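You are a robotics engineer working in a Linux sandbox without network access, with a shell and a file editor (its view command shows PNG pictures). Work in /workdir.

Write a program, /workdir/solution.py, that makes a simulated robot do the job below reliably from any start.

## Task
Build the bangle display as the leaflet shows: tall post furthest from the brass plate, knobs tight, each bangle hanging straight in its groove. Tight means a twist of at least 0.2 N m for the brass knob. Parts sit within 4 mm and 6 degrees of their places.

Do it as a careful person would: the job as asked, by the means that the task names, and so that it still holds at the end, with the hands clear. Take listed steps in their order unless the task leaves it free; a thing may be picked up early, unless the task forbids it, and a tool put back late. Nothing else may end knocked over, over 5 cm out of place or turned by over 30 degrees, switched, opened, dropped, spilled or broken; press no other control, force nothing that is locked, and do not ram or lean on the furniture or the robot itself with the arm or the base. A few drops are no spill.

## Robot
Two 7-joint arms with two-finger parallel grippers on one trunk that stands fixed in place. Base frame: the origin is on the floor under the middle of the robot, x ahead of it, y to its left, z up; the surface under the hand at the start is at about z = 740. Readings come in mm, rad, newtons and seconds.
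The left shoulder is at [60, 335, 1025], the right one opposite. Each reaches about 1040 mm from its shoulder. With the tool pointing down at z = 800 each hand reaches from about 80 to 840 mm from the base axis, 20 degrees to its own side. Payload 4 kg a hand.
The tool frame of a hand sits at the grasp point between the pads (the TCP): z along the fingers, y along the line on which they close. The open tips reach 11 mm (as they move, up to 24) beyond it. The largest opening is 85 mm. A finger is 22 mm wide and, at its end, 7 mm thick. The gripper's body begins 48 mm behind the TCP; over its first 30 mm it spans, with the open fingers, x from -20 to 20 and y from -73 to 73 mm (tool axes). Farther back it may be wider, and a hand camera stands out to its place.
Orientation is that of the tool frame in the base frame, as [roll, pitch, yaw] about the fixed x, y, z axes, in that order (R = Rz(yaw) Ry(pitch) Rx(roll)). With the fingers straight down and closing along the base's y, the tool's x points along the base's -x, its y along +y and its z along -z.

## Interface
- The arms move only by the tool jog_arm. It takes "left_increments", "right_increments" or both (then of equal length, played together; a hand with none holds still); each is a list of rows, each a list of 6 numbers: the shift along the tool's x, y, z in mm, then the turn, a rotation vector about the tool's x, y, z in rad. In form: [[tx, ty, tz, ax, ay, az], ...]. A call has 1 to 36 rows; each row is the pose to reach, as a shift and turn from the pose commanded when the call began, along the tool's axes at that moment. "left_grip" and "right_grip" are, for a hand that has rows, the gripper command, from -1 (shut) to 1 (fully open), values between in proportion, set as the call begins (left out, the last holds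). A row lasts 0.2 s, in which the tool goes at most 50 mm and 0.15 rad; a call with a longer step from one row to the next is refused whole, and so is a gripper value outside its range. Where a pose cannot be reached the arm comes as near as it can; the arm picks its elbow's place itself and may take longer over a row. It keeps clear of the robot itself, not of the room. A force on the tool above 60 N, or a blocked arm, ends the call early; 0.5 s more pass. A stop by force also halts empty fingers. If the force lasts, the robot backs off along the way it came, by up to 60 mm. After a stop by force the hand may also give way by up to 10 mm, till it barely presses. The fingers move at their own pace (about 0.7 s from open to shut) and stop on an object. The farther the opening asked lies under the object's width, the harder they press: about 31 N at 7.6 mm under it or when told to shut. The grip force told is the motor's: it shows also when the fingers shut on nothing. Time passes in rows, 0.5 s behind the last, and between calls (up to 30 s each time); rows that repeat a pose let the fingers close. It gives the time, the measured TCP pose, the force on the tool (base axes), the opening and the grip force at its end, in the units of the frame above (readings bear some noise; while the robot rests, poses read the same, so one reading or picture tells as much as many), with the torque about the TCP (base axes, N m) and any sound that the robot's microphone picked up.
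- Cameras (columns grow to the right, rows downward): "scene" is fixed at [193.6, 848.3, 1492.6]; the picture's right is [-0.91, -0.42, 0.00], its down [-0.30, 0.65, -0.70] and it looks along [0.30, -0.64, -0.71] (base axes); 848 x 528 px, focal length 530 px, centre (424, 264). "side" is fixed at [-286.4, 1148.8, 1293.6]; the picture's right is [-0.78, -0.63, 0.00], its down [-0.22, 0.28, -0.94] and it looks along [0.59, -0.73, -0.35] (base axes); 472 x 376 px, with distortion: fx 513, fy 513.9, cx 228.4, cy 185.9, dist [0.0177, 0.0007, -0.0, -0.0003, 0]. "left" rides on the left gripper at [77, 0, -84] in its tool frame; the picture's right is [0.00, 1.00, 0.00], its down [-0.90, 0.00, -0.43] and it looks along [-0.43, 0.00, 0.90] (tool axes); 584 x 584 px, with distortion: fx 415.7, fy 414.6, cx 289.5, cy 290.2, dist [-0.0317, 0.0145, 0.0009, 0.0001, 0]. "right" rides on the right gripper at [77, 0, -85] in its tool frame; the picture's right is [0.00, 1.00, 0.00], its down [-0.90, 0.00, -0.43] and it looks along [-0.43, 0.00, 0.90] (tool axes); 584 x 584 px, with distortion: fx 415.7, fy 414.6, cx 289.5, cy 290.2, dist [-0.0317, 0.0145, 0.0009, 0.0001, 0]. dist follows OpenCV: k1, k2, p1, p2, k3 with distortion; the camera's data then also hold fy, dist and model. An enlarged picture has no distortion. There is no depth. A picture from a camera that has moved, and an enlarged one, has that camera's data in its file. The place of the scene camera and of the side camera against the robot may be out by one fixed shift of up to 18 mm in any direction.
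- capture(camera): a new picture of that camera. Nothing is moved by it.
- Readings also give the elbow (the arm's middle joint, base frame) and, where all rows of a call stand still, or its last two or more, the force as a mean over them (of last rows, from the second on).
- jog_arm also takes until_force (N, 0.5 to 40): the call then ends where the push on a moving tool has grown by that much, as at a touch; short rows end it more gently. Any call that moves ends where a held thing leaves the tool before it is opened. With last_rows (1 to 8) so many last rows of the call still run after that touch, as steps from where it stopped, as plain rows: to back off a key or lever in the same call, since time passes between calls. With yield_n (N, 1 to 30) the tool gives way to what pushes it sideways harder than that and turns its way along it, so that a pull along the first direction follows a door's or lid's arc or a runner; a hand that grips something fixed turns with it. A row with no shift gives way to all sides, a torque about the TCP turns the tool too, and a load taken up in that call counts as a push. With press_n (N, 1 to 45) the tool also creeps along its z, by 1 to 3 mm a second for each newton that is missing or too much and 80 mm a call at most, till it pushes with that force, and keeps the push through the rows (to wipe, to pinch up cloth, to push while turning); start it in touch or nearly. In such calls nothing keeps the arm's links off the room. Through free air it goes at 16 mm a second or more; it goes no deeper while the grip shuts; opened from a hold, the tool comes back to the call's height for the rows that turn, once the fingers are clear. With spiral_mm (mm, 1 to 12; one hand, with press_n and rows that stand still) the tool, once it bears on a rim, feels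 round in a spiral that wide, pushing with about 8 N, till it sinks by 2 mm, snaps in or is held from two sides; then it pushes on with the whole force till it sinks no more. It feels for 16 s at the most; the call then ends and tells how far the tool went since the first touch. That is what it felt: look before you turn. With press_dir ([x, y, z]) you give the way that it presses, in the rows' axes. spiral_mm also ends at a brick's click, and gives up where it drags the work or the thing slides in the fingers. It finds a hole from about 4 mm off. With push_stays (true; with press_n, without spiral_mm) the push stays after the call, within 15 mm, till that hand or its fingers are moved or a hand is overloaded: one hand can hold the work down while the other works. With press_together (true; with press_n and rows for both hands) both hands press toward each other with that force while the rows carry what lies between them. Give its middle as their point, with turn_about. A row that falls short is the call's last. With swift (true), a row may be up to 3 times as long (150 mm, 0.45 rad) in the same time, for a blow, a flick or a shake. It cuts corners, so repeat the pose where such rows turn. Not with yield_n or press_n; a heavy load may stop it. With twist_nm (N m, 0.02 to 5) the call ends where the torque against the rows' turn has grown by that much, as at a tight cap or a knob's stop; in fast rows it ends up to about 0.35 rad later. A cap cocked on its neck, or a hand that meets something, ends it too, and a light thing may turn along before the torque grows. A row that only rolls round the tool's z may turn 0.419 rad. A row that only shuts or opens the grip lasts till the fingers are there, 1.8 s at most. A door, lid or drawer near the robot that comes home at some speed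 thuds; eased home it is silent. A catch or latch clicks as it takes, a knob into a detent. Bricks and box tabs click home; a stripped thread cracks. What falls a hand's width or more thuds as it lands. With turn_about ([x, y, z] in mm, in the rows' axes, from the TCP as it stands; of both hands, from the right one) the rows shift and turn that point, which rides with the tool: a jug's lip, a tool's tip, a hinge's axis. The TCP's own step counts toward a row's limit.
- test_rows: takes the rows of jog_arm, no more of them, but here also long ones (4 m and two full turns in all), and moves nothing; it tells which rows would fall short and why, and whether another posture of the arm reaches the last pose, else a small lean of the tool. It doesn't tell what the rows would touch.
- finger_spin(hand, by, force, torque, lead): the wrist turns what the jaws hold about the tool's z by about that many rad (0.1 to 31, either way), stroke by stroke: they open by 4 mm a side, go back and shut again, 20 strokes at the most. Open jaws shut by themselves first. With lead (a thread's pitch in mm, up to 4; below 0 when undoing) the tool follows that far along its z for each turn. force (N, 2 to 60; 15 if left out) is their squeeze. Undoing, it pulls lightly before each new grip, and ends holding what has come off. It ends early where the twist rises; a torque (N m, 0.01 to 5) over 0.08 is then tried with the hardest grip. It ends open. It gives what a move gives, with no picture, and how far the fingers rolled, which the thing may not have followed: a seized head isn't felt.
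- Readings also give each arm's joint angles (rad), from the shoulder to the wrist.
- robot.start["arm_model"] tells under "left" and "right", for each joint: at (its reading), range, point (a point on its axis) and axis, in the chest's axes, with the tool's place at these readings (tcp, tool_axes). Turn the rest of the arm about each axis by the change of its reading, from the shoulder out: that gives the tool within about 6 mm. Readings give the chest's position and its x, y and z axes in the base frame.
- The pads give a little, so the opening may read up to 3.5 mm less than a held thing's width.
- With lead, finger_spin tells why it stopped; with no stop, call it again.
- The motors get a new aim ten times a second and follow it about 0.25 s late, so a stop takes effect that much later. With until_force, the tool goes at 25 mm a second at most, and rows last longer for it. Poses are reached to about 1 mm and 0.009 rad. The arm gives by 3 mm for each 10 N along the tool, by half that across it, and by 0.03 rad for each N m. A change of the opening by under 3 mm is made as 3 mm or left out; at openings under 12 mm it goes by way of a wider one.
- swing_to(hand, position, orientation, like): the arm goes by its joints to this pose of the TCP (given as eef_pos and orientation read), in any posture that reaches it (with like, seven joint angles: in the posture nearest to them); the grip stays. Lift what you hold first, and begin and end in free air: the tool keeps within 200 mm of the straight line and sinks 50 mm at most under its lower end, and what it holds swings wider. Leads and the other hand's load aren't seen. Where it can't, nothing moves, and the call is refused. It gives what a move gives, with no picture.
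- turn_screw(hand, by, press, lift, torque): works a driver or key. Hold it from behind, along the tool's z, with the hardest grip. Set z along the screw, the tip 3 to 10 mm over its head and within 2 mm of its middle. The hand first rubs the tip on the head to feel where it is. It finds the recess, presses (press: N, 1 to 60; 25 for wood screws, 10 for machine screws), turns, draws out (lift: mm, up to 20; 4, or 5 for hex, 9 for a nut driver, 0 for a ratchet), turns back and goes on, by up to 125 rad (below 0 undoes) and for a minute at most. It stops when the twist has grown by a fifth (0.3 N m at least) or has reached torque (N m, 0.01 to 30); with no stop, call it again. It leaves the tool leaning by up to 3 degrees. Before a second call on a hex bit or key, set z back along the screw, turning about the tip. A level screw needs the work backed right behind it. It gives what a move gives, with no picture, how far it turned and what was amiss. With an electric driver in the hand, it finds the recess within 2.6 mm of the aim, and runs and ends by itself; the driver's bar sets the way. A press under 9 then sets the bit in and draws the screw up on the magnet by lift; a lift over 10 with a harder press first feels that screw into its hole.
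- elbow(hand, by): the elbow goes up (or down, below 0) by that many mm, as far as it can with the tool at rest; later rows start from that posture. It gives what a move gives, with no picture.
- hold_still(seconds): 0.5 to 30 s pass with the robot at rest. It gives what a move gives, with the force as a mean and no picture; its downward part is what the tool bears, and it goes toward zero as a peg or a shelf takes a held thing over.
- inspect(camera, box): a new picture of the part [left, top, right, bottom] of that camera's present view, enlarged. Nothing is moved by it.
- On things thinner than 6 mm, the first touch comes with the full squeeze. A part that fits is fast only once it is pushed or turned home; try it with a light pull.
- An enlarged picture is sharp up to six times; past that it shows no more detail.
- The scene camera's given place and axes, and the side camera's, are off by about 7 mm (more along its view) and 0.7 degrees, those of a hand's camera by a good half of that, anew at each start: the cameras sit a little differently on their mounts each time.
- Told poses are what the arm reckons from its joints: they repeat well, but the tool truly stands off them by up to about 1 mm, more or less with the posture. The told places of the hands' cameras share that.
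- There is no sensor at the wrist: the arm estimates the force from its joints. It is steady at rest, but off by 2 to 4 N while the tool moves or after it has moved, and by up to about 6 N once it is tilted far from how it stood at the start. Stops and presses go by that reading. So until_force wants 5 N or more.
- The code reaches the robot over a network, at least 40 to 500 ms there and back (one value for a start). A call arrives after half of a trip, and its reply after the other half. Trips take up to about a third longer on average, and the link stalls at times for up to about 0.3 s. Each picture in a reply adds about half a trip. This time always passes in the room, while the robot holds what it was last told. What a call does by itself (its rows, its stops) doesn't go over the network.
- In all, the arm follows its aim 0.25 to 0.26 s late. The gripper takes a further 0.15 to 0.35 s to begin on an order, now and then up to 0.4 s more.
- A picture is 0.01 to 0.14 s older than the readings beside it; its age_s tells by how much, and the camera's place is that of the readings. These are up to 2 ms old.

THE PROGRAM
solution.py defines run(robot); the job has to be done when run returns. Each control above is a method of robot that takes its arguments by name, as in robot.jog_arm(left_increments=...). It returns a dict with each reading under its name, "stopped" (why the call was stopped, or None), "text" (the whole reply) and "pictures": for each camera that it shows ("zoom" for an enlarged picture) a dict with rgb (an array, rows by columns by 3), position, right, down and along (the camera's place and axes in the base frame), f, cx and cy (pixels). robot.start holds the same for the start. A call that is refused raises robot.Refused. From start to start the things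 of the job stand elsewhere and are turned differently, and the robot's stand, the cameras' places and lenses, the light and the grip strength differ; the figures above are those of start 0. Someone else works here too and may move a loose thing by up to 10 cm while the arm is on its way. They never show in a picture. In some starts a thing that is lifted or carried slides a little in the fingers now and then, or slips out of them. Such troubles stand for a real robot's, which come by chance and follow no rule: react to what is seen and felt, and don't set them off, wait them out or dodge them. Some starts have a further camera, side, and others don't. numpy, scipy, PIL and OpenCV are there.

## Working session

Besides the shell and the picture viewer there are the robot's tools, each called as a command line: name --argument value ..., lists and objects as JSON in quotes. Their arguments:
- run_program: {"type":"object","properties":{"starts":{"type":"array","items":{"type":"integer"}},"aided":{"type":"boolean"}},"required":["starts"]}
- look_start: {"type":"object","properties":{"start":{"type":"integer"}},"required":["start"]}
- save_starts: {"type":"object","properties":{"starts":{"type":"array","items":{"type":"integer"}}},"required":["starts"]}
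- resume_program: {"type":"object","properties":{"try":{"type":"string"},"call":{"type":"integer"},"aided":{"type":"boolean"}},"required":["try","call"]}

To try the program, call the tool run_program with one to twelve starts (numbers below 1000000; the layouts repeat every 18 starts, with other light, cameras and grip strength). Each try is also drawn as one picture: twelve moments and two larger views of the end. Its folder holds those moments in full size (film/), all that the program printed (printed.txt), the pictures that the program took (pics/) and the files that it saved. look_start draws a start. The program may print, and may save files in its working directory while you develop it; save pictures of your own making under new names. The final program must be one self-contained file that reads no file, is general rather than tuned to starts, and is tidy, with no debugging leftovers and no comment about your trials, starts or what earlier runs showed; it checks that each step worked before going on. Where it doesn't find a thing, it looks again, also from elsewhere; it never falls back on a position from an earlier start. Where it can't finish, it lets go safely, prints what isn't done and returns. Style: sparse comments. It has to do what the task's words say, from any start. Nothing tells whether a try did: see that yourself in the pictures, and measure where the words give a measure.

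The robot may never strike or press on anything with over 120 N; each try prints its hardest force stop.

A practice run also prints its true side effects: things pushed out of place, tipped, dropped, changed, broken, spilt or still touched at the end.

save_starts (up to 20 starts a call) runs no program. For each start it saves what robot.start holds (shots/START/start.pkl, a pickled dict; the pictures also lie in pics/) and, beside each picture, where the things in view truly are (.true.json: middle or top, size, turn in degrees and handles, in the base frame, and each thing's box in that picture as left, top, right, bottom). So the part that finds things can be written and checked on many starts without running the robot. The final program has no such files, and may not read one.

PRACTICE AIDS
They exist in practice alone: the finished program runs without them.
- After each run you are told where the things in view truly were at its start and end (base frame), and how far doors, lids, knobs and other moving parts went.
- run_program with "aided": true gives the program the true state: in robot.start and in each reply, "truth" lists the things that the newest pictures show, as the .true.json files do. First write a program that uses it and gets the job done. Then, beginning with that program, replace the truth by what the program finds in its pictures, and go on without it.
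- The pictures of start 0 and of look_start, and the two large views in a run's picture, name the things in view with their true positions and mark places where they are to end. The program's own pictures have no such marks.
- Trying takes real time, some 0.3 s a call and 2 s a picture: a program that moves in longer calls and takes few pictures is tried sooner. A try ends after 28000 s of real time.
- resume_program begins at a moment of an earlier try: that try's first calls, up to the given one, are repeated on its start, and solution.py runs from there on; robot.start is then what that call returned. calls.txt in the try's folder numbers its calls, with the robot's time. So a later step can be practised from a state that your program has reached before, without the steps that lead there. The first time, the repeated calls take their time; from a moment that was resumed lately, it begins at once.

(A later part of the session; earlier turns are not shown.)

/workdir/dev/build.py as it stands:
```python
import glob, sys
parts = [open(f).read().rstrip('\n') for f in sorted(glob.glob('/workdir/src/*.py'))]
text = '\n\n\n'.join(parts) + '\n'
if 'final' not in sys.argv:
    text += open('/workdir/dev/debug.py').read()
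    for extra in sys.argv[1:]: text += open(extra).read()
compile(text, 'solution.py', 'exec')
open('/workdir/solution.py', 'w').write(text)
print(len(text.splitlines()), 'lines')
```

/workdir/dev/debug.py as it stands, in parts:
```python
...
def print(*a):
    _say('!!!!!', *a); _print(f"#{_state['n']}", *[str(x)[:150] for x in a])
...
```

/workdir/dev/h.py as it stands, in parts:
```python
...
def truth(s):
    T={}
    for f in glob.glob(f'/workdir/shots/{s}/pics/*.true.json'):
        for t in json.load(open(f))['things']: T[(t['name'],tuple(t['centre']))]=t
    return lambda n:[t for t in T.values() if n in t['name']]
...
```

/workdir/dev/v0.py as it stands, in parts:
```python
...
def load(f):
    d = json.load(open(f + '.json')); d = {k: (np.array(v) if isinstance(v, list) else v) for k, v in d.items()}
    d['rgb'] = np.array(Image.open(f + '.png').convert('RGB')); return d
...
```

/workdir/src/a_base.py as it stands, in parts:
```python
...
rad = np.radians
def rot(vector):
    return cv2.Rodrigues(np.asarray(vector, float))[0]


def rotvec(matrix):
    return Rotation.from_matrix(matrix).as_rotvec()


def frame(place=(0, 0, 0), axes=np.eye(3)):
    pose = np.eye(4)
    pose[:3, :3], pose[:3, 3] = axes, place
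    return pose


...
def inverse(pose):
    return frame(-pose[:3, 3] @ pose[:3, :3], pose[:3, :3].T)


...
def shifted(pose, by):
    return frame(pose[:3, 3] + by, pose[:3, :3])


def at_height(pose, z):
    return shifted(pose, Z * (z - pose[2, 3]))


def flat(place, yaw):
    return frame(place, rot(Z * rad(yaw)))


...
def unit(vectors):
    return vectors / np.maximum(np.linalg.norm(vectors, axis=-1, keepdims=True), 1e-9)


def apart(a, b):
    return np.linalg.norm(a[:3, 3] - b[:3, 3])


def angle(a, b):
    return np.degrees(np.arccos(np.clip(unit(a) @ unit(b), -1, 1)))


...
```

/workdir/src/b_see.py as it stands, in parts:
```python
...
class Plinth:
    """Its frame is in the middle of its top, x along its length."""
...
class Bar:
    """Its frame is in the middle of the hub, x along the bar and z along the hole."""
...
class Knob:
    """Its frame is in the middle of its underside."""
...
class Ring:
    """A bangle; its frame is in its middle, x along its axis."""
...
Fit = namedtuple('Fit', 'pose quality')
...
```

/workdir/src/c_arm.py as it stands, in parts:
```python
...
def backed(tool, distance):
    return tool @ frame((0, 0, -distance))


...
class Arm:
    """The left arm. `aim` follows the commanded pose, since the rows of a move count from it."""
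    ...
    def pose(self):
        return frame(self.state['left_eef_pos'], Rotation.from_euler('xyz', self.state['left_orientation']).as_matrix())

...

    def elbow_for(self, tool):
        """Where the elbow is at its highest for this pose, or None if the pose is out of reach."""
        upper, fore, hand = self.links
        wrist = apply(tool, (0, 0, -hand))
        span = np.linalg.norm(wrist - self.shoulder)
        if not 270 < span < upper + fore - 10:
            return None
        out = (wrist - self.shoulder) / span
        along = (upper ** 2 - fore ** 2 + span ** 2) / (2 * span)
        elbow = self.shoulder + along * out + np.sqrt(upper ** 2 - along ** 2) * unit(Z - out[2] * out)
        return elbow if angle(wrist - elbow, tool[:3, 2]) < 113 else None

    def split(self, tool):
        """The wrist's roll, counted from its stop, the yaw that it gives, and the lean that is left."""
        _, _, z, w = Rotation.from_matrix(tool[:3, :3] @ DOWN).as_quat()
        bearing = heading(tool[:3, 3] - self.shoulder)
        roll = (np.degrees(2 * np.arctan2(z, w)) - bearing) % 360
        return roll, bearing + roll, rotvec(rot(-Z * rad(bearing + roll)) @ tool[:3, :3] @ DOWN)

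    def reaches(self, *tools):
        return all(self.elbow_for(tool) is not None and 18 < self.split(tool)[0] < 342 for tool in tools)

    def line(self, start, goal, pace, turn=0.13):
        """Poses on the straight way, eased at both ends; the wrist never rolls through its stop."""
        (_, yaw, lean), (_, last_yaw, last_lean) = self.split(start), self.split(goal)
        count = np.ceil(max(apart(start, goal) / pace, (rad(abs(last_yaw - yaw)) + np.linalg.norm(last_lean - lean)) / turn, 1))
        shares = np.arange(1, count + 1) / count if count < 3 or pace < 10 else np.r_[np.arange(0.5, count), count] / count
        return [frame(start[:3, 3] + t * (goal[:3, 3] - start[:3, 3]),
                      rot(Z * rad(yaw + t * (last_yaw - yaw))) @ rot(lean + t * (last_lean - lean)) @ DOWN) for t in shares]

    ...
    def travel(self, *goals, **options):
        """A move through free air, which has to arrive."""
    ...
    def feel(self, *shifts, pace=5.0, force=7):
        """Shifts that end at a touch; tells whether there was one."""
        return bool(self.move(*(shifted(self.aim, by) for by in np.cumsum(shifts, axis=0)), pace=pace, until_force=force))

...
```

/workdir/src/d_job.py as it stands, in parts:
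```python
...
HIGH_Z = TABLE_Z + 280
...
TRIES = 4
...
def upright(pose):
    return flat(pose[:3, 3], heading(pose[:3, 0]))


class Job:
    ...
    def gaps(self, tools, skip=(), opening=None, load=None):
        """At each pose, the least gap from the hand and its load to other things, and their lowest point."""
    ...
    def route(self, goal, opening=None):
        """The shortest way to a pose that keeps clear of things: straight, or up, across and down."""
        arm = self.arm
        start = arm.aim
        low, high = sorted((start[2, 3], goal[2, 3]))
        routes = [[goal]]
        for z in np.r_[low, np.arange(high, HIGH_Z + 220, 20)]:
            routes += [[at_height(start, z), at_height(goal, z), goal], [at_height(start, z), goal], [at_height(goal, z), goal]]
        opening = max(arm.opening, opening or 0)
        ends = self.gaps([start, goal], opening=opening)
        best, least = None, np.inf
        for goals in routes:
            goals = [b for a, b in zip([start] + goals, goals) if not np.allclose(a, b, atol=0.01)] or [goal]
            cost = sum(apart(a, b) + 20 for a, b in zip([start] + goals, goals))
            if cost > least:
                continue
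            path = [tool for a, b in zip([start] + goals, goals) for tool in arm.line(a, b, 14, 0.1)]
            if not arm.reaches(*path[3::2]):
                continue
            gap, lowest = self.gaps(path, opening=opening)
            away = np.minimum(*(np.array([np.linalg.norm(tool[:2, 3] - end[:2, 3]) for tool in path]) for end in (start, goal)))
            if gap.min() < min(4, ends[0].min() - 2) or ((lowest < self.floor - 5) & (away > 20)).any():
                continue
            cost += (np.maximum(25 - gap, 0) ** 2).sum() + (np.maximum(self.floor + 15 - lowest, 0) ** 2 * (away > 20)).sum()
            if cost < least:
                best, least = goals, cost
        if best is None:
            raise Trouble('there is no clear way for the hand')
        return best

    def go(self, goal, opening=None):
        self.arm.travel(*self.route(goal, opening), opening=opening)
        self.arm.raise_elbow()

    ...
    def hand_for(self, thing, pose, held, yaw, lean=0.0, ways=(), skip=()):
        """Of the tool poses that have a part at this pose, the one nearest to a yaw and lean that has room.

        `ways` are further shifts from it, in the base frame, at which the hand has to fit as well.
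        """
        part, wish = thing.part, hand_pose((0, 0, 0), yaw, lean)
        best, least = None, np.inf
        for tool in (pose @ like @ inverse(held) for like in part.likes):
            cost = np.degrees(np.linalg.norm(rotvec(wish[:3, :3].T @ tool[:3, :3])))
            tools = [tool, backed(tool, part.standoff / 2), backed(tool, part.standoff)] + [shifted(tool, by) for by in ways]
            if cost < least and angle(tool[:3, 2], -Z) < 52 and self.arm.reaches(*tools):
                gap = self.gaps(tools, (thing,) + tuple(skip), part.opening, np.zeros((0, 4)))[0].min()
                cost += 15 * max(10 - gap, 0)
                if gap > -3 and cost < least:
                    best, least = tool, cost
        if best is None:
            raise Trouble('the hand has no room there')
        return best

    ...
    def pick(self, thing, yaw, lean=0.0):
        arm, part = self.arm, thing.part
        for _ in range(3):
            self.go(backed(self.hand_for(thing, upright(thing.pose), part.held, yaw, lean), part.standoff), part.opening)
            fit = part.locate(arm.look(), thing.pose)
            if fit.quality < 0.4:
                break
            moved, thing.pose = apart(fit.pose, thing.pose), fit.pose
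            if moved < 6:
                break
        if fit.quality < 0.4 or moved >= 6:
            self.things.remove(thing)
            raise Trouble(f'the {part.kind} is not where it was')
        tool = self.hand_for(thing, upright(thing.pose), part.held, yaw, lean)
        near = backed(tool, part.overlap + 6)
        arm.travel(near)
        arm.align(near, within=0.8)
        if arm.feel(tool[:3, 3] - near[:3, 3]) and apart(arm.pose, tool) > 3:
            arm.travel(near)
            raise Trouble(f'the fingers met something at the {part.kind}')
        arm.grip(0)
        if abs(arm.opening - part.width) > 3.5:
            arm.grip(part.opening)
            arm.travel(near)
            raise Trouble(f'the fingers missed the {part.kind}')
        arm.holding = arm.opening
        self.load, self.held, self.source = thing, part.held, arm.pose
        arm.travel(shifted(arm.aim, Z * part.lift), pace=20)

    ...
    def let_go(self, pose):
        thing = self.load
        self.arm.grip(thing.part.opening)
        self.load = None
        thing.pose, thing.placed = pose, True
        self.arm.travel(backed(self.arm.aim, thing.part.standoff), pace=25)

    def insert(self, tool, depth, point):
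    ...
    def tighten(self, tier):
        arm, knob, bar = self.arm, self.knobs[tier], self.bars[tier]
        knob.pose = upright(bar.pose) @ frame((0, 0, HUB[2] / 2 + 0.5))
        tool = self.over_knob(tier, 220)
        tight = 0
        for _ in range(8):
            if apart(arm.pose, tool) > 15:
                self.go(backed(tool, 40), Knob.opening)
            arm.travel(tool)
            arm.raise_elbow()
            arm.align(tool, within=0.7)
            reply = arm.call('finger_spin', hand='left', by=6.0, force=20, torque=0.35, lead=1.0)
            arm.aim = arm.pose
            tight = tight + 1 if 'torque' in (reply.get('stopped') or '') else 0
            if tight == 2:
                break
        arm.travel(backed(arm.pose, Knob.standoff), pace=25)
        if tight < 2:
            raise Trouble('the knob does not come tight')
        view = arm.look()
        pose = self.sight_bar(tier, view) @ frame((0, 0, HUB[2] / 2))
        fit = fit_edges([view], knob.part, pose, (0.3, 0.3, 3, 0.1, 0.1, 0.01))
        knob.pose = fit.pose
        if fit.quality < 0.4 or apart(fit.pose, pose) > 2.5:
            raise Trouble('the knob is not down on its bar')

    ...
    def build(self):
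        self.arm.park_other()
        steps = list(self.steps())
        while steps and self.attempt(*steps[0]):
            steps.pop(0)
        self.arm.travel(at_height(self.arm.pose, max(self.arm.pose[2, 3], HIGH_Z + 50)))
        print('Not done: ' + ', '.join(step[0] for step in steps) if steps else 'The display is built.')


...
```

```bash
cd /workdir/dev && cat > mock.py <<'E'
import glob, sys, pickle, json, time, numpy as np
for _f in sorted(glob.glob('/workdir/src/*.py')): exec(compile(open(_f).read(), _f, 'exec'))
np.set_printoptions(precision=1, suppress=True, linewidth=190)
def truth(s):
    T={}
    for f in glob.glob(f'/workdir/shots/{s}/pics/*.true.json'):
        for t in json.load(open(f))['things']: T[(t['name'],tuple(t['centre']))]=t
    return lambda n:[t for t in T.values() if n in t['name']]
class R:
    class Refused(Exception): pass
    def __init__(s,n):
        s.start=pickle.load(open(f'../shots/{n}/start.pkl','rb')); s.T=frame(s.start['left_eef_pos'],Rotation.from_euler('xyz',s.start['left_orientation']).as_matrix()); s.o=85; s.t=0; s.path=[]
    def rep(s,**k): return dict(dict(left_eef_pos=s.T[:3,3].tolist(),left_orientation=Rotation.from_matrix(s.T[:3,:3]).as_euler('xyz').tolist(),left_opening=s.o,left_elbow=[0,0,2000],stopped=None,clock=s.t,left_contact_force=[0,0,0]),**k)
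    def jog_arm(s,left_increments,left_grip=None,**k):
        last=np.zeros(6); assert len(left_increments)<=36
        for r in np.array(left_increments):
            roll=abs(r[:2]).max()<1e-6 and abs(r[3:5]).max()<1e-6
            assert np.linalg.norm(r[:3]-last[:3])<50.01 and np.linalg.norm(rotvec(rot(last[3:]).T@rot(r[3:])))<(.419 if roll else .1501),(r,last)
            s.t+=max(.2,np.linalg.norm(r[:3]-last[:3])/25*('until_force' in k)); last=r; s.path.append(s.T@frame(r[:3],rot(r[3:])))
        s.T=s.path[-1]; s.t+=.9
        if left_grip is not None:
            s.o=42.5*(left_grip+1)
            if s.o<1: s.o=min(J.things,key=lambda t:apart(t.pose,s.T@t.part.held)).part.width
        if 'until_force' in k and J.load and J.load.part.kind=='knob' and last[2]>14: s.T=shifted(s.T,6*Z); return s.rep(stopped='force')
        return s.rep()
    def swing_to(s,**k): return s.rep()
    def finger_spin(s,**k): s.t+=20; return s.rep(stopped='torque')
class V:
    def __init__(s,t): s.tool=t
    def without(s,*a): return s
    def remount(s,m): pass
def _look(self):
    if '-v' in sys.argv: print('    look',self.pose[:3,3],np.array(self.split(self.pose)[1]%360).round(),np.degrees(self.split(self.pose)[2]))
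    return V(self.pose)
Arm.look=_look; Arm.zoom=lambda s,v,p:v
def fit_edges(v,p,g,*a,**k): return Fit(g,1.)
fit_ring=fit_edges
def calibrate(v,p): return np.zeros(6),Fit(p,1.)
def plate_shows(v,p): return float(p[0,1]>0)
def search(views,marks,z,around,reach,yaws=(0,),cell=3,count=4):
    if marks is Plinth.marks: n='plinth'
    elif marks is Bar.marks: n='bar'
    elif marks is Knob.marks: n='knob'
    elif marks[0][0]=='wood': n='tall' if marks[0][1][:,2].max()>200 else 'short'
    else: n=marks[0][0]
    L=G(n)
    if n=='knob' and len(L)<2: L=[dict(centre=np.array(G('tall')[0]['centre'])*a+np.array(G('short')[0]['centre'])*(1-a),yaw=0) for a in (.35,.65)]
    if len(L)<2 and n not in('plinth','tall','short'): L=L+[dict(L[0],centre=np.array(L[0]['centre'])+(0,-200,0))] if L else [dict(centre=(450,-150+k,0),yaw=90) for k in(0,-220)]
    return [Fit(flat((*t['centre'][:2],z),t['yaw']),3.) for t in L]
for n in [int(a) for a in sys.argv[1:] if a.isdigit()] or range(18):
    G=truth(n); r=R(n); J=Job(r); t=time.time(); print(n,end=' '); J.build()
    P=np.array([p[:3,3] for p in r.path]); print(f'   robot {r.t:.0f}s cpu {time.time()-t:.0f}s',P.min(0),P.max(0))
E
python3 mock.py 2>&1 | cut -c1-200 | tail -60
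```

```text
2 a yellow bangle: there is no clear way for the hand
a yellow bangle: there is no clear way for the hand
a yellow bangle: there is no clear way for the hand
a yellow bangle: there is no clear way for the hand
Not done: a yellow bangle
   robot 645s cpu 3s [ 313.8 -256.6  776.5] [ 587.2  554.  1215. ]
3 a green bangle: there is no clear way for the hand
a green bangle: there is no clear way for the hand
a green bangle: there is no clear way for the hand
a green bangle: there is no clear way for the hand
Not done: a green bangle, a red bangle, a red bangle, a blue bangle, a blue bangle, a orange bangle, a orange bangle, a purple bangle, a purple bangle, a yellow bangle, a yellow bangle
   robot 418s cpu 2s [ 313.9 -234.   776.5] [ 629.1  528.  1115.5]
4 The display is built.
   robot 663s cpu 3s [ 313.9 -297.5  776.5] [ 530.9  509.  1235. ]
5 a yellow bangle: there is no clear way for the hand
a yellow bangle: there is no clear way for the hand
a yellow bangle: there is no clear way for the hand
a yellow bangle: there is no clear way for the hand
Not done: a yellow bangle
   robot 653s cpu 4s [ 313.9 -237.   776.5] [ 535.4  569.  1135. ]
6 the tall bar: the hand has no room there
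the tall bar: the hand has no room there
the tall bar: the hand has no room there
the tall bar: the hand has no room there
Not done: the tall bar, the short knob, the tall knob, a green bangle, a green bangle, a red bangle, a red bangle, a blue bangle, a blue bangle, a orange bangle, a orange bangle, a purple bangle, a pu
   robot 104s cpu 0s [313.8  67.6 776.5] [ 673.6  536.  1099.4]
7 The display is built.
   robot 669s cpu 4s [ 313.9 -253.6  776.5] [ 561.7  593.  1235. ]
8 the tall bar: the hand has no room there
the tall bar: the hand has no room there
the tall bar: the hand has no room there
the tall bar: the hand has no room there
Not done: the tall bar, the short knob, the tall knob, a green bangle, a green bangle, a red bangle, a red bangle, a blue bangle, a blue bangle, a orange bangle, a orange bangle, a purple bangle, a pu
   robot 102s cpu 0s [313.8   9.6 776.5] [ 641.2  452.  1099.4]
9 The display is built.
   robot 673s cpu 4s [ 313.9 -233.2  776.5] [ 564.  554. 1235.]
10 The display is built.
   robot 670s cpu 4s [ 313.9 -241.5  776.5] [ 625.6  560.  1235. ]
11 the short knob: there is no clear way for the hand
the short knob: there is no clear way for the hand
the short knob: there is no clear way for the hand
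the short knob: there is no clear way for the hand
Not done: the short knob, the tall knob, a green bangle, a green bangle, a red bangle, a red bangle, a blue bangle, a blue bangle, a orange bangle, a orange bangle, a purple bangle, a purple bangle, a
   robot 121s cpu 1s [313.8 103.6 776.5] [ 582.   551.  1135.5]
12 a red bangle: there is no clear way for the hand
a red bangle: there is no clear way for the hand
a red bangle: there is no clear way for the hand
a red bangle: there is no clear way for the hand
Not done: a red bangle, a blue bangle, a blue bangle, a orange bangle, a orange bangle, a purple bangle, a purple bangle, a yellow bangle, a yellow bangle
   robot 468s cpu 2s [ 313.9 -249.4  776.5] [ 615.   491.  1135.5]
13 The display is built.
   robot 657s cpu 3s [ 313.9 -252.   776.5] [ 570.2  566.  1175. ]
14 The display is built.
   robot 658s cpu 3s [ 313.9 -249.9  776.5] [ 587.7  555.  1175. ]
15 The display is built.
   robot 655s cpu 3s [ 313.9 -234.8  776.5] [ 601.3  558.  1195. ]
16 The display is built.
   robot 657s cpu 3s [ 313.9 -241.8  776.5] [ 573.7  574.  1235. ]
17 The display is built.
   robot 654s cpu 3s [ 313.9 -292.2  776.5] [ 602.2  508.  1175. ]
```

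```bash
cd /workdir && python3 - <<'E'
p='/workdir/src/c_arm.py'; s=open(p).read()
s=s.replace('''    def line(self, start''','''    def within_reach(self, tool):
        """The pose with the wrist leaned as far as is needed to bring it into reach."""
        axis = unit(np.cross(Z, tool[:3, 3] - self.shoulder))
        for lean in sorted(range(-45, 46, 3), key=abs):
            leaned = frame(tool[:3, 3], rot(axis * rad(lean)) @ tool[:3, :3])
            if self.elbow_for(leaned, 20 if lean else 10) is not None:
                return leaned
        return tool

    def line(self, start''')
s=s.replace("def elbow_for(self, tool):","def elbow_for(self, tool, spare=10):").replace("if not 270 < span < upper + fore - 10:","if not 260 + spare < span < upper + fore - spare:")
s=s.replace("tool[:3, 2]) < 113 else None","tool[:3, 2]) < 116 - spare / 3 else None")
open(p,'w').write(s)
p='/workdir/src/d_job.py'; s=open(p).read()
s=s.replace("""            routes += [[at_height(start, z), at_height(goal, z), goal], [at_height(start, z), goal], [at_height(goal, z), goal]]
""","""            up, over = (arm.within_reach(at_height(end, z)) for end in (start, goal))
            routes += [[up, over, goal], [up, goal], [over, goal]]
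""")
s=s.replace("""            tools = [tool, backed(tool, part.standoff / 2), backed(tool, part.standoff)] + [shifted(tool, by) for by in ways]
""","""            tools = [tool, backed(tool, part.overlap + 6)] + [shifted(tool, by) for by in ways]
""")
s=s.replace("""            self.go(backed(self.hand_for(thing, upright(thing.pose), part.held, yaw, lean), part.standoff), part.opening)
""","""            tool = self.hand_for(thing, upright(thing.pose), part.held, yaw, lean)
            self.go(arm.within_reach(backed(tool, part.standoff)), part.opening)
""")
s=s.replace("""        self.arm.travel(backed(self.arm.aim, thing.part.standoff), pace=25)
""","""        self.stand_off(thing.part)

    def stand_off(self, part):
        arm = self.arm
        clear, off = backed(arm.aim, part.overlap + 6), backed(arm.aim, part.standoff)
        arm.travel(*([off] if arm.reaches(off) else [clear, arm.within_reach(off)]), pace=25)
""")
s=s.replace("""        arm.travel(backed(arm.pose, Knob.standoff), pace=25)
""","""        self.stand_off(knob.part)
""")
s=s.replace("self.arm.travel(at_height(self.arm.pose, max(self.arm.pose[2, 3], HIGH_Z + 50)))","self.arm.travel(self.arm.within_reach(at_height(self.arm.pose, max(self.arm.pose[2, 3], HIGH_Z + 50))))")
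open(p,'w').write(s)
E
cd dev; cat >> mock.py <<'E'
E
python3 - <<'E'
s=open('/workdir/dev/mock.py').read()
s=s.replace("for n in [int(a)","""_r=Job.route
def _route(self,goal,*a):
    try: return _r(self,goal,*a)
    except Trouble:
        print('   from',self.arm.aim[:3,3],np.array(self.arm.split(self.arm.aim)[:2]),'to',goal[:3,3],np.array(self.arm.split(goal)[:2]),self.arm.reaches(goal),self.gaps([self.arm.aim,goal]).ravel()); raise
Job.route=_route; TRIES=1
for n in [int(a)""")
open('/workdir/dev/mock.py','w').write(s)
E
python3 mock.py 2>&1 | cut -c1-150 | grep -v "^Not done" | tail -60
```

```text
0 The display is built.
   robot 658s cpu 3s [ 312.3 -248.2  776.5] [ 532.9  554.  1175. ]
1 The display is built.
   robot 660s cpu 3s [ 313.9 -284.8  776.5] [ 640.  494. 1235.]
2 The display is built.
   robot 659s cpu 3s [ 313.8 -256.6  776.5] [ 587.2  554.  1215. ]
3 The display is built.
   robot 672s cpu 3s [ 313.9 -306.   776.5] [ 629.1  528.  1135. ]
4 The display is built.
   robot 663s cpu 3s [ 313.9 -297.5  776.5] [ 530.9  509.  1235. ]
5 The display is built.
   robot 666s cpu 4s [ 313.9 -237.   776.5] [ 535.4  569.  1135. ]
6 The display is built.
   robot 672s cpu 4s [ 313.8 -240.2  776.5] [ 688.2  536.  1135. ]
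7 The display is built.
   robot 669s cpu 4s [ 313.9 -253.6  776.5] [ 561.7  593.  1125.5]
8 a yellow bangle: the hand has no room there
   robot 641s cpu 3s [ 313.8 -317.1  776.5] [ 650.4  452.  1195. ]
9 The display is built.
   robot 673s cpu 4s [ 313.9 -233.2  776.5] [ 564.   554.  1135.5]
10 The display is built.
   robot 671s cpu 4s [ 313.9 -241.5  776.5] [ 625.6  560.  1135. ]
11 The display is built.
   robot 667s cpu 3s [ 313.8 -231.5  776.5] [ 587.9  551.  1226.5]
12 The display is built.
   robot 670s cpu 4s [ 313.9 -290.4  776.5] [ 615.   491.  1135.5]
13 The display is built.
   robot 657s cpu 3s [ 313.9 -252.   776.5] [ 570.2  566.  1175. ]
14 The display is built.
   robot 658s cpu 3s [ 313.9 -249.9  776.5] [ 587.7  555.  1175. ]
15 The display is built.
   robot 655s cpu 3s [ 313.9 -234.8  776.5] [ 601.3  558.  1195. ]
16 The display is built.
   robot 657s cpu 3s [ 313.9 -241.8  776.5] [ 573.7  574.  1235. ]
17 The display is built.
   robot 654s cpu 3s [ 313.9 -292.2  776.5] [ 602.2  508.  1175. ]
```

```bash
cd /workdir/dev && python3 - <<'E'
from h import *
exec(open('../src/c_arm.py').read())
import pickle
class R: start=pickle.load(open('../shots/0/start.pkl','rb'))
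a=Arm(R); part=Ring('red')
for s in range(18):
    B=truth(s)('bangle'); out=[]
    for t in B:
        P=flat(t['centre'],t['yaw']); T=[P@l@inverse(part.held) for l in part.likes]
        ok=[angle(x[:3,2],-Z) for x in T if a.reaches(x,backed(x,19)) and angle(x[:3,2],-Z)<75]
        out.append((min(ok) if ok else 99,t['centre'][:2],t['yaw']))
    print(s,len(B),[ (round(o[0]),o[1],o[2]) for o in sorted(out)[-2:]])
E
```

```text
0 11 [(0, [475.0, -81.0], -92.0), (0, [476.0, -49.0], -92.0)]
1 11 [(10, [563.0, -208.0], -85.0), (15, [565.0, -240.0], -85.0)]
2 11 [(0, [507.0, -89.0], -91.0), (0, [507.0, -57.0], -91.0)]
3 11 [(15, [576.0, -234.0], -90.0), (20, [576.0, -266.0], -90.0)]
4 11 [(0, [506.0, -101.0], -99.0), (5, [483.0, -259.0], -99.0)]
5 11 [(0, [504.0, -69.0], -90.0), (0, [504.0, -37.0], -90.0)]
6 11 [(15, [636.0, -169.0], -92.0), (20, [635.0, -201.0], -92.0)]
7 11 [(0, [494.0, -86.0], -91.0), (0, [495.0, -54.0], -91.0)]
8 11 [(20, [531.0, -255.0], -78.0), (35, [538.0, -286.0], -78.0)]
9 11 [(0, [516.0, -66.0], -92.0), (0, [517.0, -34.0], -92.0)]
10 11 [(0, [539.0, -168.0], -88.0), (5, [540.0, -200.0], -88.0)]
11 11 [(0, [544.0, -158.0], -88.0), (5, [545.0, -190.0], -88.0)]
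12 11 [(15, [577.0, -212.0], -84.0), (20, [581.0, -244.0], -84.0)]
13 11 [(0, [508.0, -177.0], -86.0), (0, [511.0, -209.0], -86.0)]
14 11 [(0, [544.0, -53.0], -98.0), (5, [521.0, -211.0], -98.0)]
15 11 [(0, [557.0, -36.0], -93.0), (5, [549.0, -196.0], -93.0)]
16 11 [(0, [519.0, -75.0], -93.0), (0, [521.0, -43.0], -93.0)]
17 11 [(0, [500.0, -93.0], -92.0), (5, [494.0, -253.0], -92.0)]
```

```bash
cd /workdir && python3 dev/build.py
```

```text
1406 lines
```

run_program --starts '[0,6,11]' --aided true

```text
start 0: the program ran to its end; ended at 170 s after 105 calls; force stops 1, the hardest at 65 N; side effects: none; picture: runs/010_start0/film.png
truly, at the start (base frame, mm): display plinth middle [450.0, 183.0, 755.0], turned -68.0 degrees; short post middle [351.0, 404.0, 828.0], turned -89.0 degrees; velvet bar middle [425.0, 554.0, 764.0], turned 1.0 degrees; green chunky bangle middle [368.0, -141.0, 786.0], turned -92.0 degrees; green chunky bangle middle [471.0, -177.0, 786.0], turned -92.0 degrees; blue chunky bangle middle [475.0, -81.0, 786.0], turned -92.0 degrees; blue chunky bangle middle [372.0, -47.0, 786.0], turned -92.0 degrees; purple chunky bangle middle [366.0, -205.0, 786.0], turned -92.0 degrees; purple chunky bangle middle [473.0, -114.0, 786.0], turned -92.0 degrees; tall post middle [501.0, 405.0, 873.0], turned -89.0 degrees; velvet bar middle [426.0, 479.0, 764.0], turned 1.0 degrees; red chunky bangle middle [371.0, -79.0, 786.0], turned -92.0 degrees; red chunky bangle middle [470.0, -209.0, 786.0], turned -92.0 degrees; orange chunky bangle middle [472.0, -146.0, 786.0], turned -92.0 degrees; orange chunky bangle middle [367.0, -173.0, 786.0], turned -92.0 degrees; yellow chunky bangle middle [476.0, -49.0, 786.0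], turned -92.0 degrees
truly, at the end (base frame, mm): display plinth middle [450.0, 183.0, 755.0], turned -68.0 degrees; short post middle [406.0, 165.0, 827.0], turned -68.0 degrees; velvet bar middle [406.0, 165.0, 877.0], turned -68.0 degrees; green chunky bangle middle [368.0, -141.0, 786.0], turned -92.0 degrees; green chunky bangle middle [471.0, -177.0, 786.0], turned -92.0 degrees; blue chunky bangle middle [475.0, -81.0, 786.0], turned -92.0 degrees; blue chunky bangle middle [372.0, -47.0, 786.0], turned -92.0 degrees; purple chunky bangle middle [366.0, -205.0, 786.0], turned -92.0 degrees; purple chunky bangle middle [473.0, -114.0, 786.0], turned -92.0 degrees; tall post middle [495.0, 201.0, 872.0], turned -67.0 degrees; velvet bar middle [494.0, 201.0, 967.0], turned -68.0 degrees; red chunky bangle middle [371.0, -79.0, 786.0], turned -92.0 degrees; red chunky bangle middle [470.0, -209.0, 786.0], turned -92.0 degrees; orange chunky bangle middle [472.0, -146.0, 786.0], turned -92.0 degrees; orange chunky bangle middle [367.0, -173.0, 786.0], turned -92.0 degrees; yellow chunky bangle middle [476.0, -49.0, 786.0], turned -92.0 degrees
#15 the short post: the arm was stopped: stopped in row 8 (left hand): the force on the tool passed its limit at 65 N (the readings are from after the sto
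#17 the short post: the post is not where it was
#104 the short knob: there is no clear way for the hand
#104 the short knob: there is no clear way for the hand
#104 the short knob: there is no clear way for the hand
#104 the short knob: there is no clear way for the hand
#105 Not done: the short knob, the tall knob, a green bangle, a green bangle, a red bangle, a red bangle, a blue bangle, a blue bangle, a orange bangle, a

start 6: the program ran to its end; ended at 1528 s after 327 calls; force stops 0; side effects: none; picture: runs/010_start6/film.png
truly, at the start (base frame, mm): display plinth middle [620.0, 161.0, 755.0], turned -106.0 degrees; short post middle [521.0, 373.0, 828.0], turned -77.0 degrees; velvet bar middle [560.0, 536.0, 764.0], turned 13.0 degrees; green chunky bangle middle [533.0, -134.0, 786.0], turned -92.0 degrees; green chunky bangle middle [636.0, -169.0, 786.0], turned -92.0 degrees; blue chunky bangle middle [639.0, -73.0, 786.0], turned -92.0 degrees; blue chunky bangle middle [536.0, -39.0, 786.0], turned -92.0 degrees; purple chunky bangle middle [531.0, -198.0, 786.0], turned -92.0 degrees; purple chunky bangle middle [638.0, -106.0, 786.0], turned -92.0 degrees; tall post middle [667.0, 407.0, 873.0], turned -77.0 degrees; velvet bar middle [577.0, 463.0, 764.0], turned 13.0 degrees; red chunky bangle middle [535.0, -71.0, 786.0], turned -92.0 degrees; red chunky bangle middle [635.0, -201.0, 786.0], turned -92.0 degrees; orange chunky bangle middle [637.0, -138.0, 786.0], turned -92.0 degrees; orange chunky bangle middle [532.0, -166.0, 786.0], turned -92.0 degrees; yellow chunky bangle middle [640.0, -41.0, 786.0], turned -92.0 degrees
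truly, at the end (base frame, mm): display plinth middle [620.0, 160.0, 755.0], turned -106.0 degrees; short post middle [574.0, 174.0, 827.0], turned -107.0 degrees; velvet bar middle [666.0, 148.0, 967.0], turned -107.0 degrees; green chunky bangle middle [533.0, -134.0, 786.0], turned -92.0 degrees; green chunky bangle middle [636.0, -169.0, 786.0], turned -92.0 degrees; blue chunky bangle middle [639.0, -73.0, 786.0], turned -92.0 degrees; blue chunky bangle middle [536.0, -39.0, 786.0], turned -92.0 degrees; purple chunky bangle middle [531.0, -198.0, 786.0], turned -92.0 degrees; purple chunky bangle middle [638.0, -106.0, 786.0], turned -92.0 degrees; tall post middle [666.0, 147.0, 872.0], turned -107.0 degrees; velvet bar middle [574.0, 174.0, 877.0], turned -108.0 degrees; red chunky bangle middle [535.0, -71.0, 786.0], turned -92.0 degrees; red chunky bangle middle [635.0, -201.0, 786.0], turned -92.0 degrees; orange chunky bangle middle [637.0, -138.0, 786.0], turned -92.0 degrees; orange chunky bangle middle [532.0, -166.0, 786.0], turned -92.0 degrees; yellow chunky bangle middle [640.0, -41.0, 786.0], turned -92.0 degrees
#101 the short knob: it slipped out of the fingers
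#234 the tall knob: the knob does not come tight
#265 the tall knob: the knob does not come tight
#294 the tall knob: the knob does not come tight
#326 the tall knob: the knob does not come tight
#327 Not done: the tall knob, a green bangle, a green bangle, a red bangle, a red bangle, a blue bangle, a blue bangle, a orange bangle, a orange bangle, a

start 11: the program ran to its end; ended at 108 s after 77 calls; force stops 0; side effects: none; picture: runs/010_start11/film.png
truly, at the start (base frame, mm): display plinth middle [525.0, 197.0, 755.0], turned -83.0 degrees; short post middle [432.0, 409.0, 828.0], turned -96.0 degrees; velvet bar middle [523.0, 551.0, 764.0], turned -6.0 degrees; green chunky bangle middle [438.0, -130.0, 786.0], turned -88.0 degrees; green chunky bangle middle [544.0, -158.0, 786.0], turned -88.0 degrees; blue chunky bangle middle [540.0, -62.0, 786.0], turned -88.0 degrees; blue chunky bangle middle [435.0, -36.0, 786.0], turned -88.0 degrees; purple chunky bangle middle [441.0, -194.0, 786.0], turned -88.0 degrees; purple chunky bangle middle [541.0, -95.0, 786.0], turned -88.0 degrees; tall post middle [582.0, 393.0, 873.0], turned -96.0 degrees; velvet bar middle [371.0, 388.0, 764.0], turned -99.0 degrees; red chunky bangle middle [436.0, -68.0, 786.0], turned -88.0 degrees; red chunky bangle middle [545.0, -190.0, 786.0], turned -88.0 degrees; orange chunky bangle middle [542.0, -127.0, 786.0], turned -88.0 degrees; orange chunky bangle middle [440.0, -162.0, 786.0], turned -88.0 degrees; yellow chunky bangle middle [538.0, -30.0, 786.0], turned -88.0 degrees
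truly, at the end (base frame, mm): display plinth middle [525.0, 197.0, 755.0], turned -83.0 degrees; short post middle [478.0, 191.0, 827.0], turned -83.0 degrees; velvet bar middle [523.0, 551.0, 764.0], turned -6.0 degrees; green chunky bangle middle [438.0, -130.0, 786.0], turned -88.0 degrees; green chunky bangle middle [544.0, -158.0, 786.0], turned -88.0 degrees; blue chunky bangle middle [540.0, -62.0, 786.0], turned -88.0 degrees; blue chunky bangle middle [435.0, -36.0, 786.0], turned -88.0 degrees; purple chunky bangle middle [441.0, -194.0, 786.0], turned -88.0 degrees; purple chunky bangle middle [541.0, -95.0, 786.0], turned -88.0 degrees; tall post middle [573.0, 203.0, 872.0], turned -83.0 degrees; velvet bar middle [371.0, 388.0, 764.0], turned -99.0 degrees; red chunky bangle middle [436.0, -68.0, 786.0], turned -88.0 degrees; red chunky bangle middle [545.0, -190.0, 786.0], turned -88.0 degrees; orange chunky bangle middle [542.0, -127.0, 786.0], turned -88.0 degrees; orange chunky bangle middle [440.0, -162.0, 786.0], turned -88.0 degrees; yellow chunky bangle middle [538.0, -30.0, 786.0], turned -88.0 degrees
#60 the short bar: the fingers met something at the bar
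#66 the short bar: the fingers met something at the bar
#71 the short bar: the fingers met something at the bar
#76 the short bar: the fingers met something at the bar
#77 Not done: the short bar, the tall bar, the short knob, the tall knob, a green bangle, a green bangle, a red bangle, a red bangle, a blue bangle, a blu
```

```bash
cd /workdir; ls runs/010_start0; grep -v TRUTH runs/010_start0/log.txt | cut -c1-230 | head -90
```

```text
calls.txt
film
film.png
log.txt
pics
printed.txt
solution.py
views.pkl
#1 3.8 swing_to positi=[267.2687481427221, -328.4653361965642, 1475.1845853508098] like=[0.0, -0.6, 0.0, 1.2, 0.0, 1.5, 2.513] orient=[2.3536559035901705, 0.7726641313467351, 2.1784375658127813] -> [ 427.5  169.8 1096.6] yaw 0 lea
===== finding the parts
#2 4.9 jog_arm increm=2 grip=1.0 -> [ 427.5  169.8 1096.6] yaw 0 lean 0 off [0. 0. 0.] F [ 1.5 -0.2  0.4] o 85.1 elb 1431 q7 2.574   
#3 6.7 jog_arm increm=5 -> [ 313.7  117.2 1094.7] yaw 11 lean 5 off [-0.1  0.   0.6] F [ 0.9 -1.1 -1.1] o 85.1 elb 1445 q7 2.15   
#4 6.7 capture 
    search wood 1.09@445,180 0.78@445,155 0.77@435,205 0.71@420,180 0.1s
#5 9.2 jog_arm increm=6 -> [ 307.1  100.2 1050.9] yaw 30 lean 10 off [-0.2 -0.3 -0. ] F [ 0.7 -0.9 -0.8] o 85.1 elb 1443 q7 1.583   
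#6 9.2 capture 
#7 15.3 jog_arm increm=24 -> [ 450.3  177.1 1051.3] yaw 181 lean 13 off [ 0.2 -0.5  0.4] F [ 0.1 -1.  -0.9] o 85.1 elb 1442 q7 -0.552   
#8 17.1 jog_arm increm=5 -> [ 459.1  181.9 1032.8] yaw 190 lean 15 off [-0.2 -0.6  0. ] F [ 1.2 -0.8  0.6] o 85.1 elb 1440 q7 -0.78   
#9 17.1 capture 
#10 22.2 jog_arm increm=19 -> [ 461.2   86.3 1047.9] yaw 100 lean 0 off [-0.3 -0.3  0.7] F [ 1.  -1.8 -0.4] o 85.1 elb 1404 q7 0.648   
#11 22.2 capture 
    fit_edges Plinth q 0.99 (445.1 181.6 769.0) yaw 112.2 tilt 0.0 d [ 1.5 -0.7 -1. ] [0.  0.  0.2] 0.0s
    calibrate [-1.6  5.3  1.2  0.1  0.  -0.2] q 0.91 (449.5 181.0 770.8) yaw 112.4 tilt 0.0 0.3s
    plate_shows 0.00 0.0s
    plate_shows 0.00 0.0s
    plate_shows 0.00 0.0s
    plate_shows 0.00 0.0s
    plate_shows 0.43 0.0s
    plate_shows 0.48 0.0s
    plate_shows 0.00 0.0s
    plate_shows 0.00 0.0s
#12 25.4 jog_arm increm=8 -> [ 409.1  322.3 1099.5] yaw 90 lean 5 off [-0.4 -0.4  0.1] F [ 0.3 -1.6 -0.9] o 85.1 elb 1442 q7 1.576   
#13 25.4 capture 
    search wood 0.91@370,355 0.85@496,391 0.71@505,412 0.65@466,166 0.1s
    search wood 0.78@514,454 0.66@634,331 0.65@409,490 0.63@385,163 0.1s
    search wood 2.00@426,552 1.94@426,480 1.55@554,476 1.48@646,312 1.44@646,352 0.1s
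    fit_edges Bar q 0.81 (424.1 552.4 764.3) yaw 0.7 tilt 0.5 d [-2.3 -0.   0.3] [ 0.5 -0.1  0.7] 0.1s
    fit_edges Bar q 0.65 (425.1 477.5 764.3) yaw 0.8 tilt 0.3 d [-1.3 -3.   0.3] [-0.3  0.   0.8] 0.0s
    search brass 0.81@450,398 0.81@406,398 0.32@568,442 0.31@288,446 0.29@324,464 0.0s
    fit_edges Knob q 0.71 (451.3 400.8 770.1) yaw 0.0 tilt 0.0 d [0.9 2.3 0.1] [-0. -0.  0.] 0.0s
    fit_edges Knob q 0.62 (407.8 400.5 770.0) yaw 0.0 tilt 0.0 d [ 1.3  2.  -0. ] [ 0. -0.  0.] 0.0s
===== the short post
#14 28.4 jog_arm increm=8 grip=-0.15 -> [ 515.8  439.4 1001.1] yaw 120 lean 5 off [0. 0. 0.] F [ 2.6 -1.  -5. ] o 40.6 elb 1417 q7 1.169 stopped in row 8 (left hand): the force on the tool passed its limit at 65 N (the readings  
#15 29.6 jog_arm increm=2 -> [ 515.4  439.3 1002.6] yaw 120 lean 5 off [-0.4 -0.1  1.5] F [ 1.2 -0.9 -0.4] o 38.1 elb 1417 q7 1.169   
!!!!! the short post: the arm was stopped: stopped in row 8 (left hand): the force on the tool passed its limit at 65 N (the readings are from after the stop); the commanded pose is now the measured one
#16 31.0 jog_arm increm=3 grip=-0.15 -> [514.  453.9 953.5] yaw 125 lean 0 off [-0.5 -0.1  1.5] F [ 1.9 -0.6 -0.9] o 35.2 elb 1397 q7 1.112   
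#17 31.0 capture 
    fit_edges Post q 0.32 (503.6 456.4 749.4) yaw -145.3 tilt 0.1 d [ 7.5 -8.2 -0.6] [-0.1  0.1  0.2] 0.0s
!!!!! the short post: the post is not where it was
#18 33.9 jog_arm increm=8 -> [ 410.2  322.8 1102. ] yaw 90 lean 5 off [0.7 0.1 2.6] F [ 0.7 -1.1 -0.3] o 35.2 elb 1443 q7 1.573   
#19 35.1 jog_arm increm=2 -> [ 409.5  322.3 1099.3] yaw 90 lean 5 off [ 0.  -0.4 -0.1] F [ 0.  -0.6  0.1] o 34.9 elb 1443 q7 1.573   
#20 35.1 capture 
    search wood 0.98@502,385 0.76@511,406 0.66@421,442 0.64@352,388 0.1s
    search wood 0.90@358,391 0.75@352,265 0.74@409,490 0.73@454,310 0.0s
    search wood 1.65@426,552 1.65@422,480 1.48@646,352 1.47@646,312 1.39@562,472 0.1s
    fit_edges Bar q 0.86 (423.9 552.9 763.7) yaw 0.8 tilt 0.1 d [-2.5  1.  -0.3] [0.1 0.1 0.8] 0.0s
    search brass 0.82@450,398 0.82@406,398 0.60@594,518 0.32@584,446 0.25@596,472 0.0s
    fit_edges Knob q 0.74 (451.3 400.6 770.0) yaw -0.0 tilt 0.0 d [0.9 2.6 0. ] [-0. -0. -0.] 0.0s
    fit_edges Knob q 0.55 (407.7 400.3 770.0) yaw -0.0 tilt 0.0 d [1.2 2.4 0. ] [-0.  0. -0.] 0.0s
#21 37.8 jog_arm increm=6 grip=-0.15 -> [359.  390.2 951.7] yaw 88 lean 0 off [ 0.5 -0.8 -0.3] F [ 1.6 -1.4 -0.5] o 34.9 elb 1441 q7 1.751   
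#22 37.8 capture 
    fit_edges Post q 0.96 (351.8 401.0 750.7) yaw -0.3 tilt 0.2 d [-7.1  9.7  0.7] [-0.2 -0.2  2.1] 0.0s
#23 39.4 jog_arm increm=2 grip=-0.15 -> [352.2 400.2 952.4] yaw 90 lean 0 off [ 0.4 -0.8 -0.3] F [-0.2 -0.9 -0.1] o 34.9 elb 1443 q7 1.756   
#24 39.4 capture 
    fit_edges Post q 0.82 (351.7 401.2 751.0) yaw 0.3 tilt 0.3 d [-0.1  0.2  0.3] [-0.1  0.   0.5] 0.0s
#25 41.1 jog_arm increm=2 -> [352.1 399.9 937. ] yaw 91 lean 0 off [ 0.4 -1.3 -0. ] F [ 1.3 -1.5 -0.1] o 35.2 elb 1440 q7 1.731   
#26 42.3 jog_arm increm=2 -> [351.4 401.3 937. ] yaw 91 lean 0 off [ 0.  -1.2 -0.1] F [ 1.3 -1.1 -0.2] o 35.2 elb 1440 q7 1.737   
#27 45.1 jog_arm increm=10 until_=7 -> [351.9 401.3 886.8] yaw 91 lean 0 off [ 0.5 -1.2 -0.3] F [-0.1 -1.7  0.1] o 34.9 elb 1433 q7 1.67   
#28 46.5 jog_arm increm=1 grip=-1.0 -> [351.7 401.2 886.7] yaw 91 lean 0 off [ 0.3 -1.3 -0.4] F [-0.1 -1.7  0.1] o 14.1 elb 1432 q7 1.67   
#29 48.2 jog_arm increm=5 -> [351.7 401.4 931.6] yaw 91 lean 0 off [ 0.3 -1.1 -0.5] F [ 0.5 -0.9 -2. ] o 14.1 elb 1440 q7 1.731   
#30 51.3 jog_arm increm=11 -> [395.1 186.3 920.7] yaw 112 lean 0 off [ 0.3 -1.4 -0.1] F [ 1.7 -1.3 -1.4] o 14.1 elb 1427 q7 0.763   
#31 51.3 capture 
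    fit_edges FreePost q 0.77 (393.5 187.4 784.2) yaw 112.3 tilt 0.5 d [ 2.5  0.9 -0.5] [ 0.1 -0.8  0.2] 0.0s
    HELD [ -2.5   0.9 136.5] [ 0.1 -0.8  0.2]
    fit_edges Plinth q 0.94 (449.6 181.7 771.1) yaw -67.7 tilt 0.0 d [-0.6  0.4  0.3] [ 0. -0. -0.] 0.0s
#32 51.3 inspect box=[222, 153, 362, 292]
    fit_edges FreePost q 1.00 (393.4 186.9 786.3) yaw 112.6 tilt 0.2 d [-0.4  0.3  2. ] [0.  0.4 0.3] 0.0s
    HELD [ -2.1   1.1 134.4] [ 0.1 -0.4  0.5]
    fit_edges Socket q 0.72 (404.9 163.5 771.1) yaw -67.7 tilt 0.0 d [-0.2 -0.3  0. ] [0. 0. 0.] 0.0s
#33 53.7 jog_arm increm=3 -> [406.4 161.5 908.7] yaw 112 lean 1 off [ 0.3 -1.2  0.1] F [ 1.2 -1.2 -0.3] o 14.1 elb 1420 q7 0.705   
#34 54.9 jog_arm increm=2 -> [405.6 163.7 908.9] yaw 112 lean 1 off [ 0.4 -0.7  0.4] F [ 1.5 -1.3 -0.4] o 14.1 elb 1420 q7 0.709   
#35 56.1 jog_arm increm=2 -> [406.2 162.7 908.9] yaw 112 lean 1 off [ 1.2 -1.2  0.8] F [ 1.5 -0.9  0. ] o 14.1 elb 1420 q7 0.707   
#36 57.3 jog_arm increm=2 -> [405.1 163.3 908.6] yaw 112 lean 1 off [ 0.8 -1.   0.8] F [ 1.8 -0.1 -0.1] o 14.1 elb 1421 q7 0.709   
#37 58.5 jog_arm increm=2 -> [405.2 163.5 908.3] yaw 112 lean 1 off [ 0.6 -0.7  0.5] F [ 1.7 -0.1 -0.2] o 14.1 elb 1421 q7 0.709   
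#38 60.6 jog_arm increm=6 until_=6 -> [405.5 163.2 885.7] yaw 112 lean 1 off [0. 0. 0.] F [ 0.3 -0.4  0.2] o 14.1 elb 1414 q7 0.702 stopped in row 6 (left hand): the force on the tool changed by as much as was asked; the c  
#39 62.2 jog_arm increm=4 press_=8 -> [405.9 162.9 885.5] yaw 112 lean 1 off [ 0.4 -0.3 -0.2] F [-0.5  0.4  8.2] o 14.1 elb 1414 q7 0.7   
#40 64.0 jog_arm increm=1 grip=-0.15 -> [405.7 163.  885.6] yaw 112 lean 1 off [-0.2  0.1  0.1] F [ 0.8 -0.3 -0.6] o 35.8 elb 1415 q7 0.702   
#41 65.8 jog_arm increm=5 -> [404.9 163.9 947.5] yaw 112 lean 1 off [-0.6  0.5 -4. ] F [ 0.2 -1.3 -1.2] o 35.8 elb 1429 q7 0.712   
#42 66.9 jog_arm increm=2 -> [405.1 163.  951.5] yaw 112 lean 1 off [-0.4 -0.4  0. ] F [ 1.8 -0.8 -1.2] o 35.8 elb 1428 q7 0.71   
#43 66.9 capture 
    fit_edges Post q 0.81 (405.2 163.7 749.7) yaw -67.3 tilt 0.5 d [-0.1  0.3 -0.5] [-0.   0.5  0.3] 0.0s
===== the tall post
#44 69.8 jog_arm increm=8 grip=-0.15 -> [ 503.8  385.1 1042.1] yaw 87 lean 0 off [1.3 0.1 0.1] F [ 1.2 -1.8 -0.6] o 35.8 elb 1421 q7 1.728   
#45 69.8 capture 
    fit_edges Post q 0.74 (502.1 390.2 749.8) yaw -1.4 tilt 0.1 d [-0.6  5.2 -0.2] [ 0.1 -0.1  1. ] 0.0s
#46 71.5 jog_arm increm=2 -> [ 502.6  389.8 1025.4] yaw 88 lean 0 off [ 0.5 -0.4 -0.4] F [ 0.9 -1.   0.2] o 35.8 elb 1420 q7 1.723   
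#47 74.3 jog_arm increm=10 until_=7 -> [502.9 390.4 975.3] yaw 88 lean 0 off [ 0.8  0.2 -0.5] F [ 1.2 -1.1 -0.8] o 35.8 elb 1412 q7 1.719   
#48 75.9 jog_arm increm=1 grip=-1.0 -> [502.9 390.6 975.5] yaw 89 lean 0 off [ 0.8  0.4 -0.3] F [ 0.9 -1.1 -0.7] o 14.4 elb 1412 q7 1.716   
```

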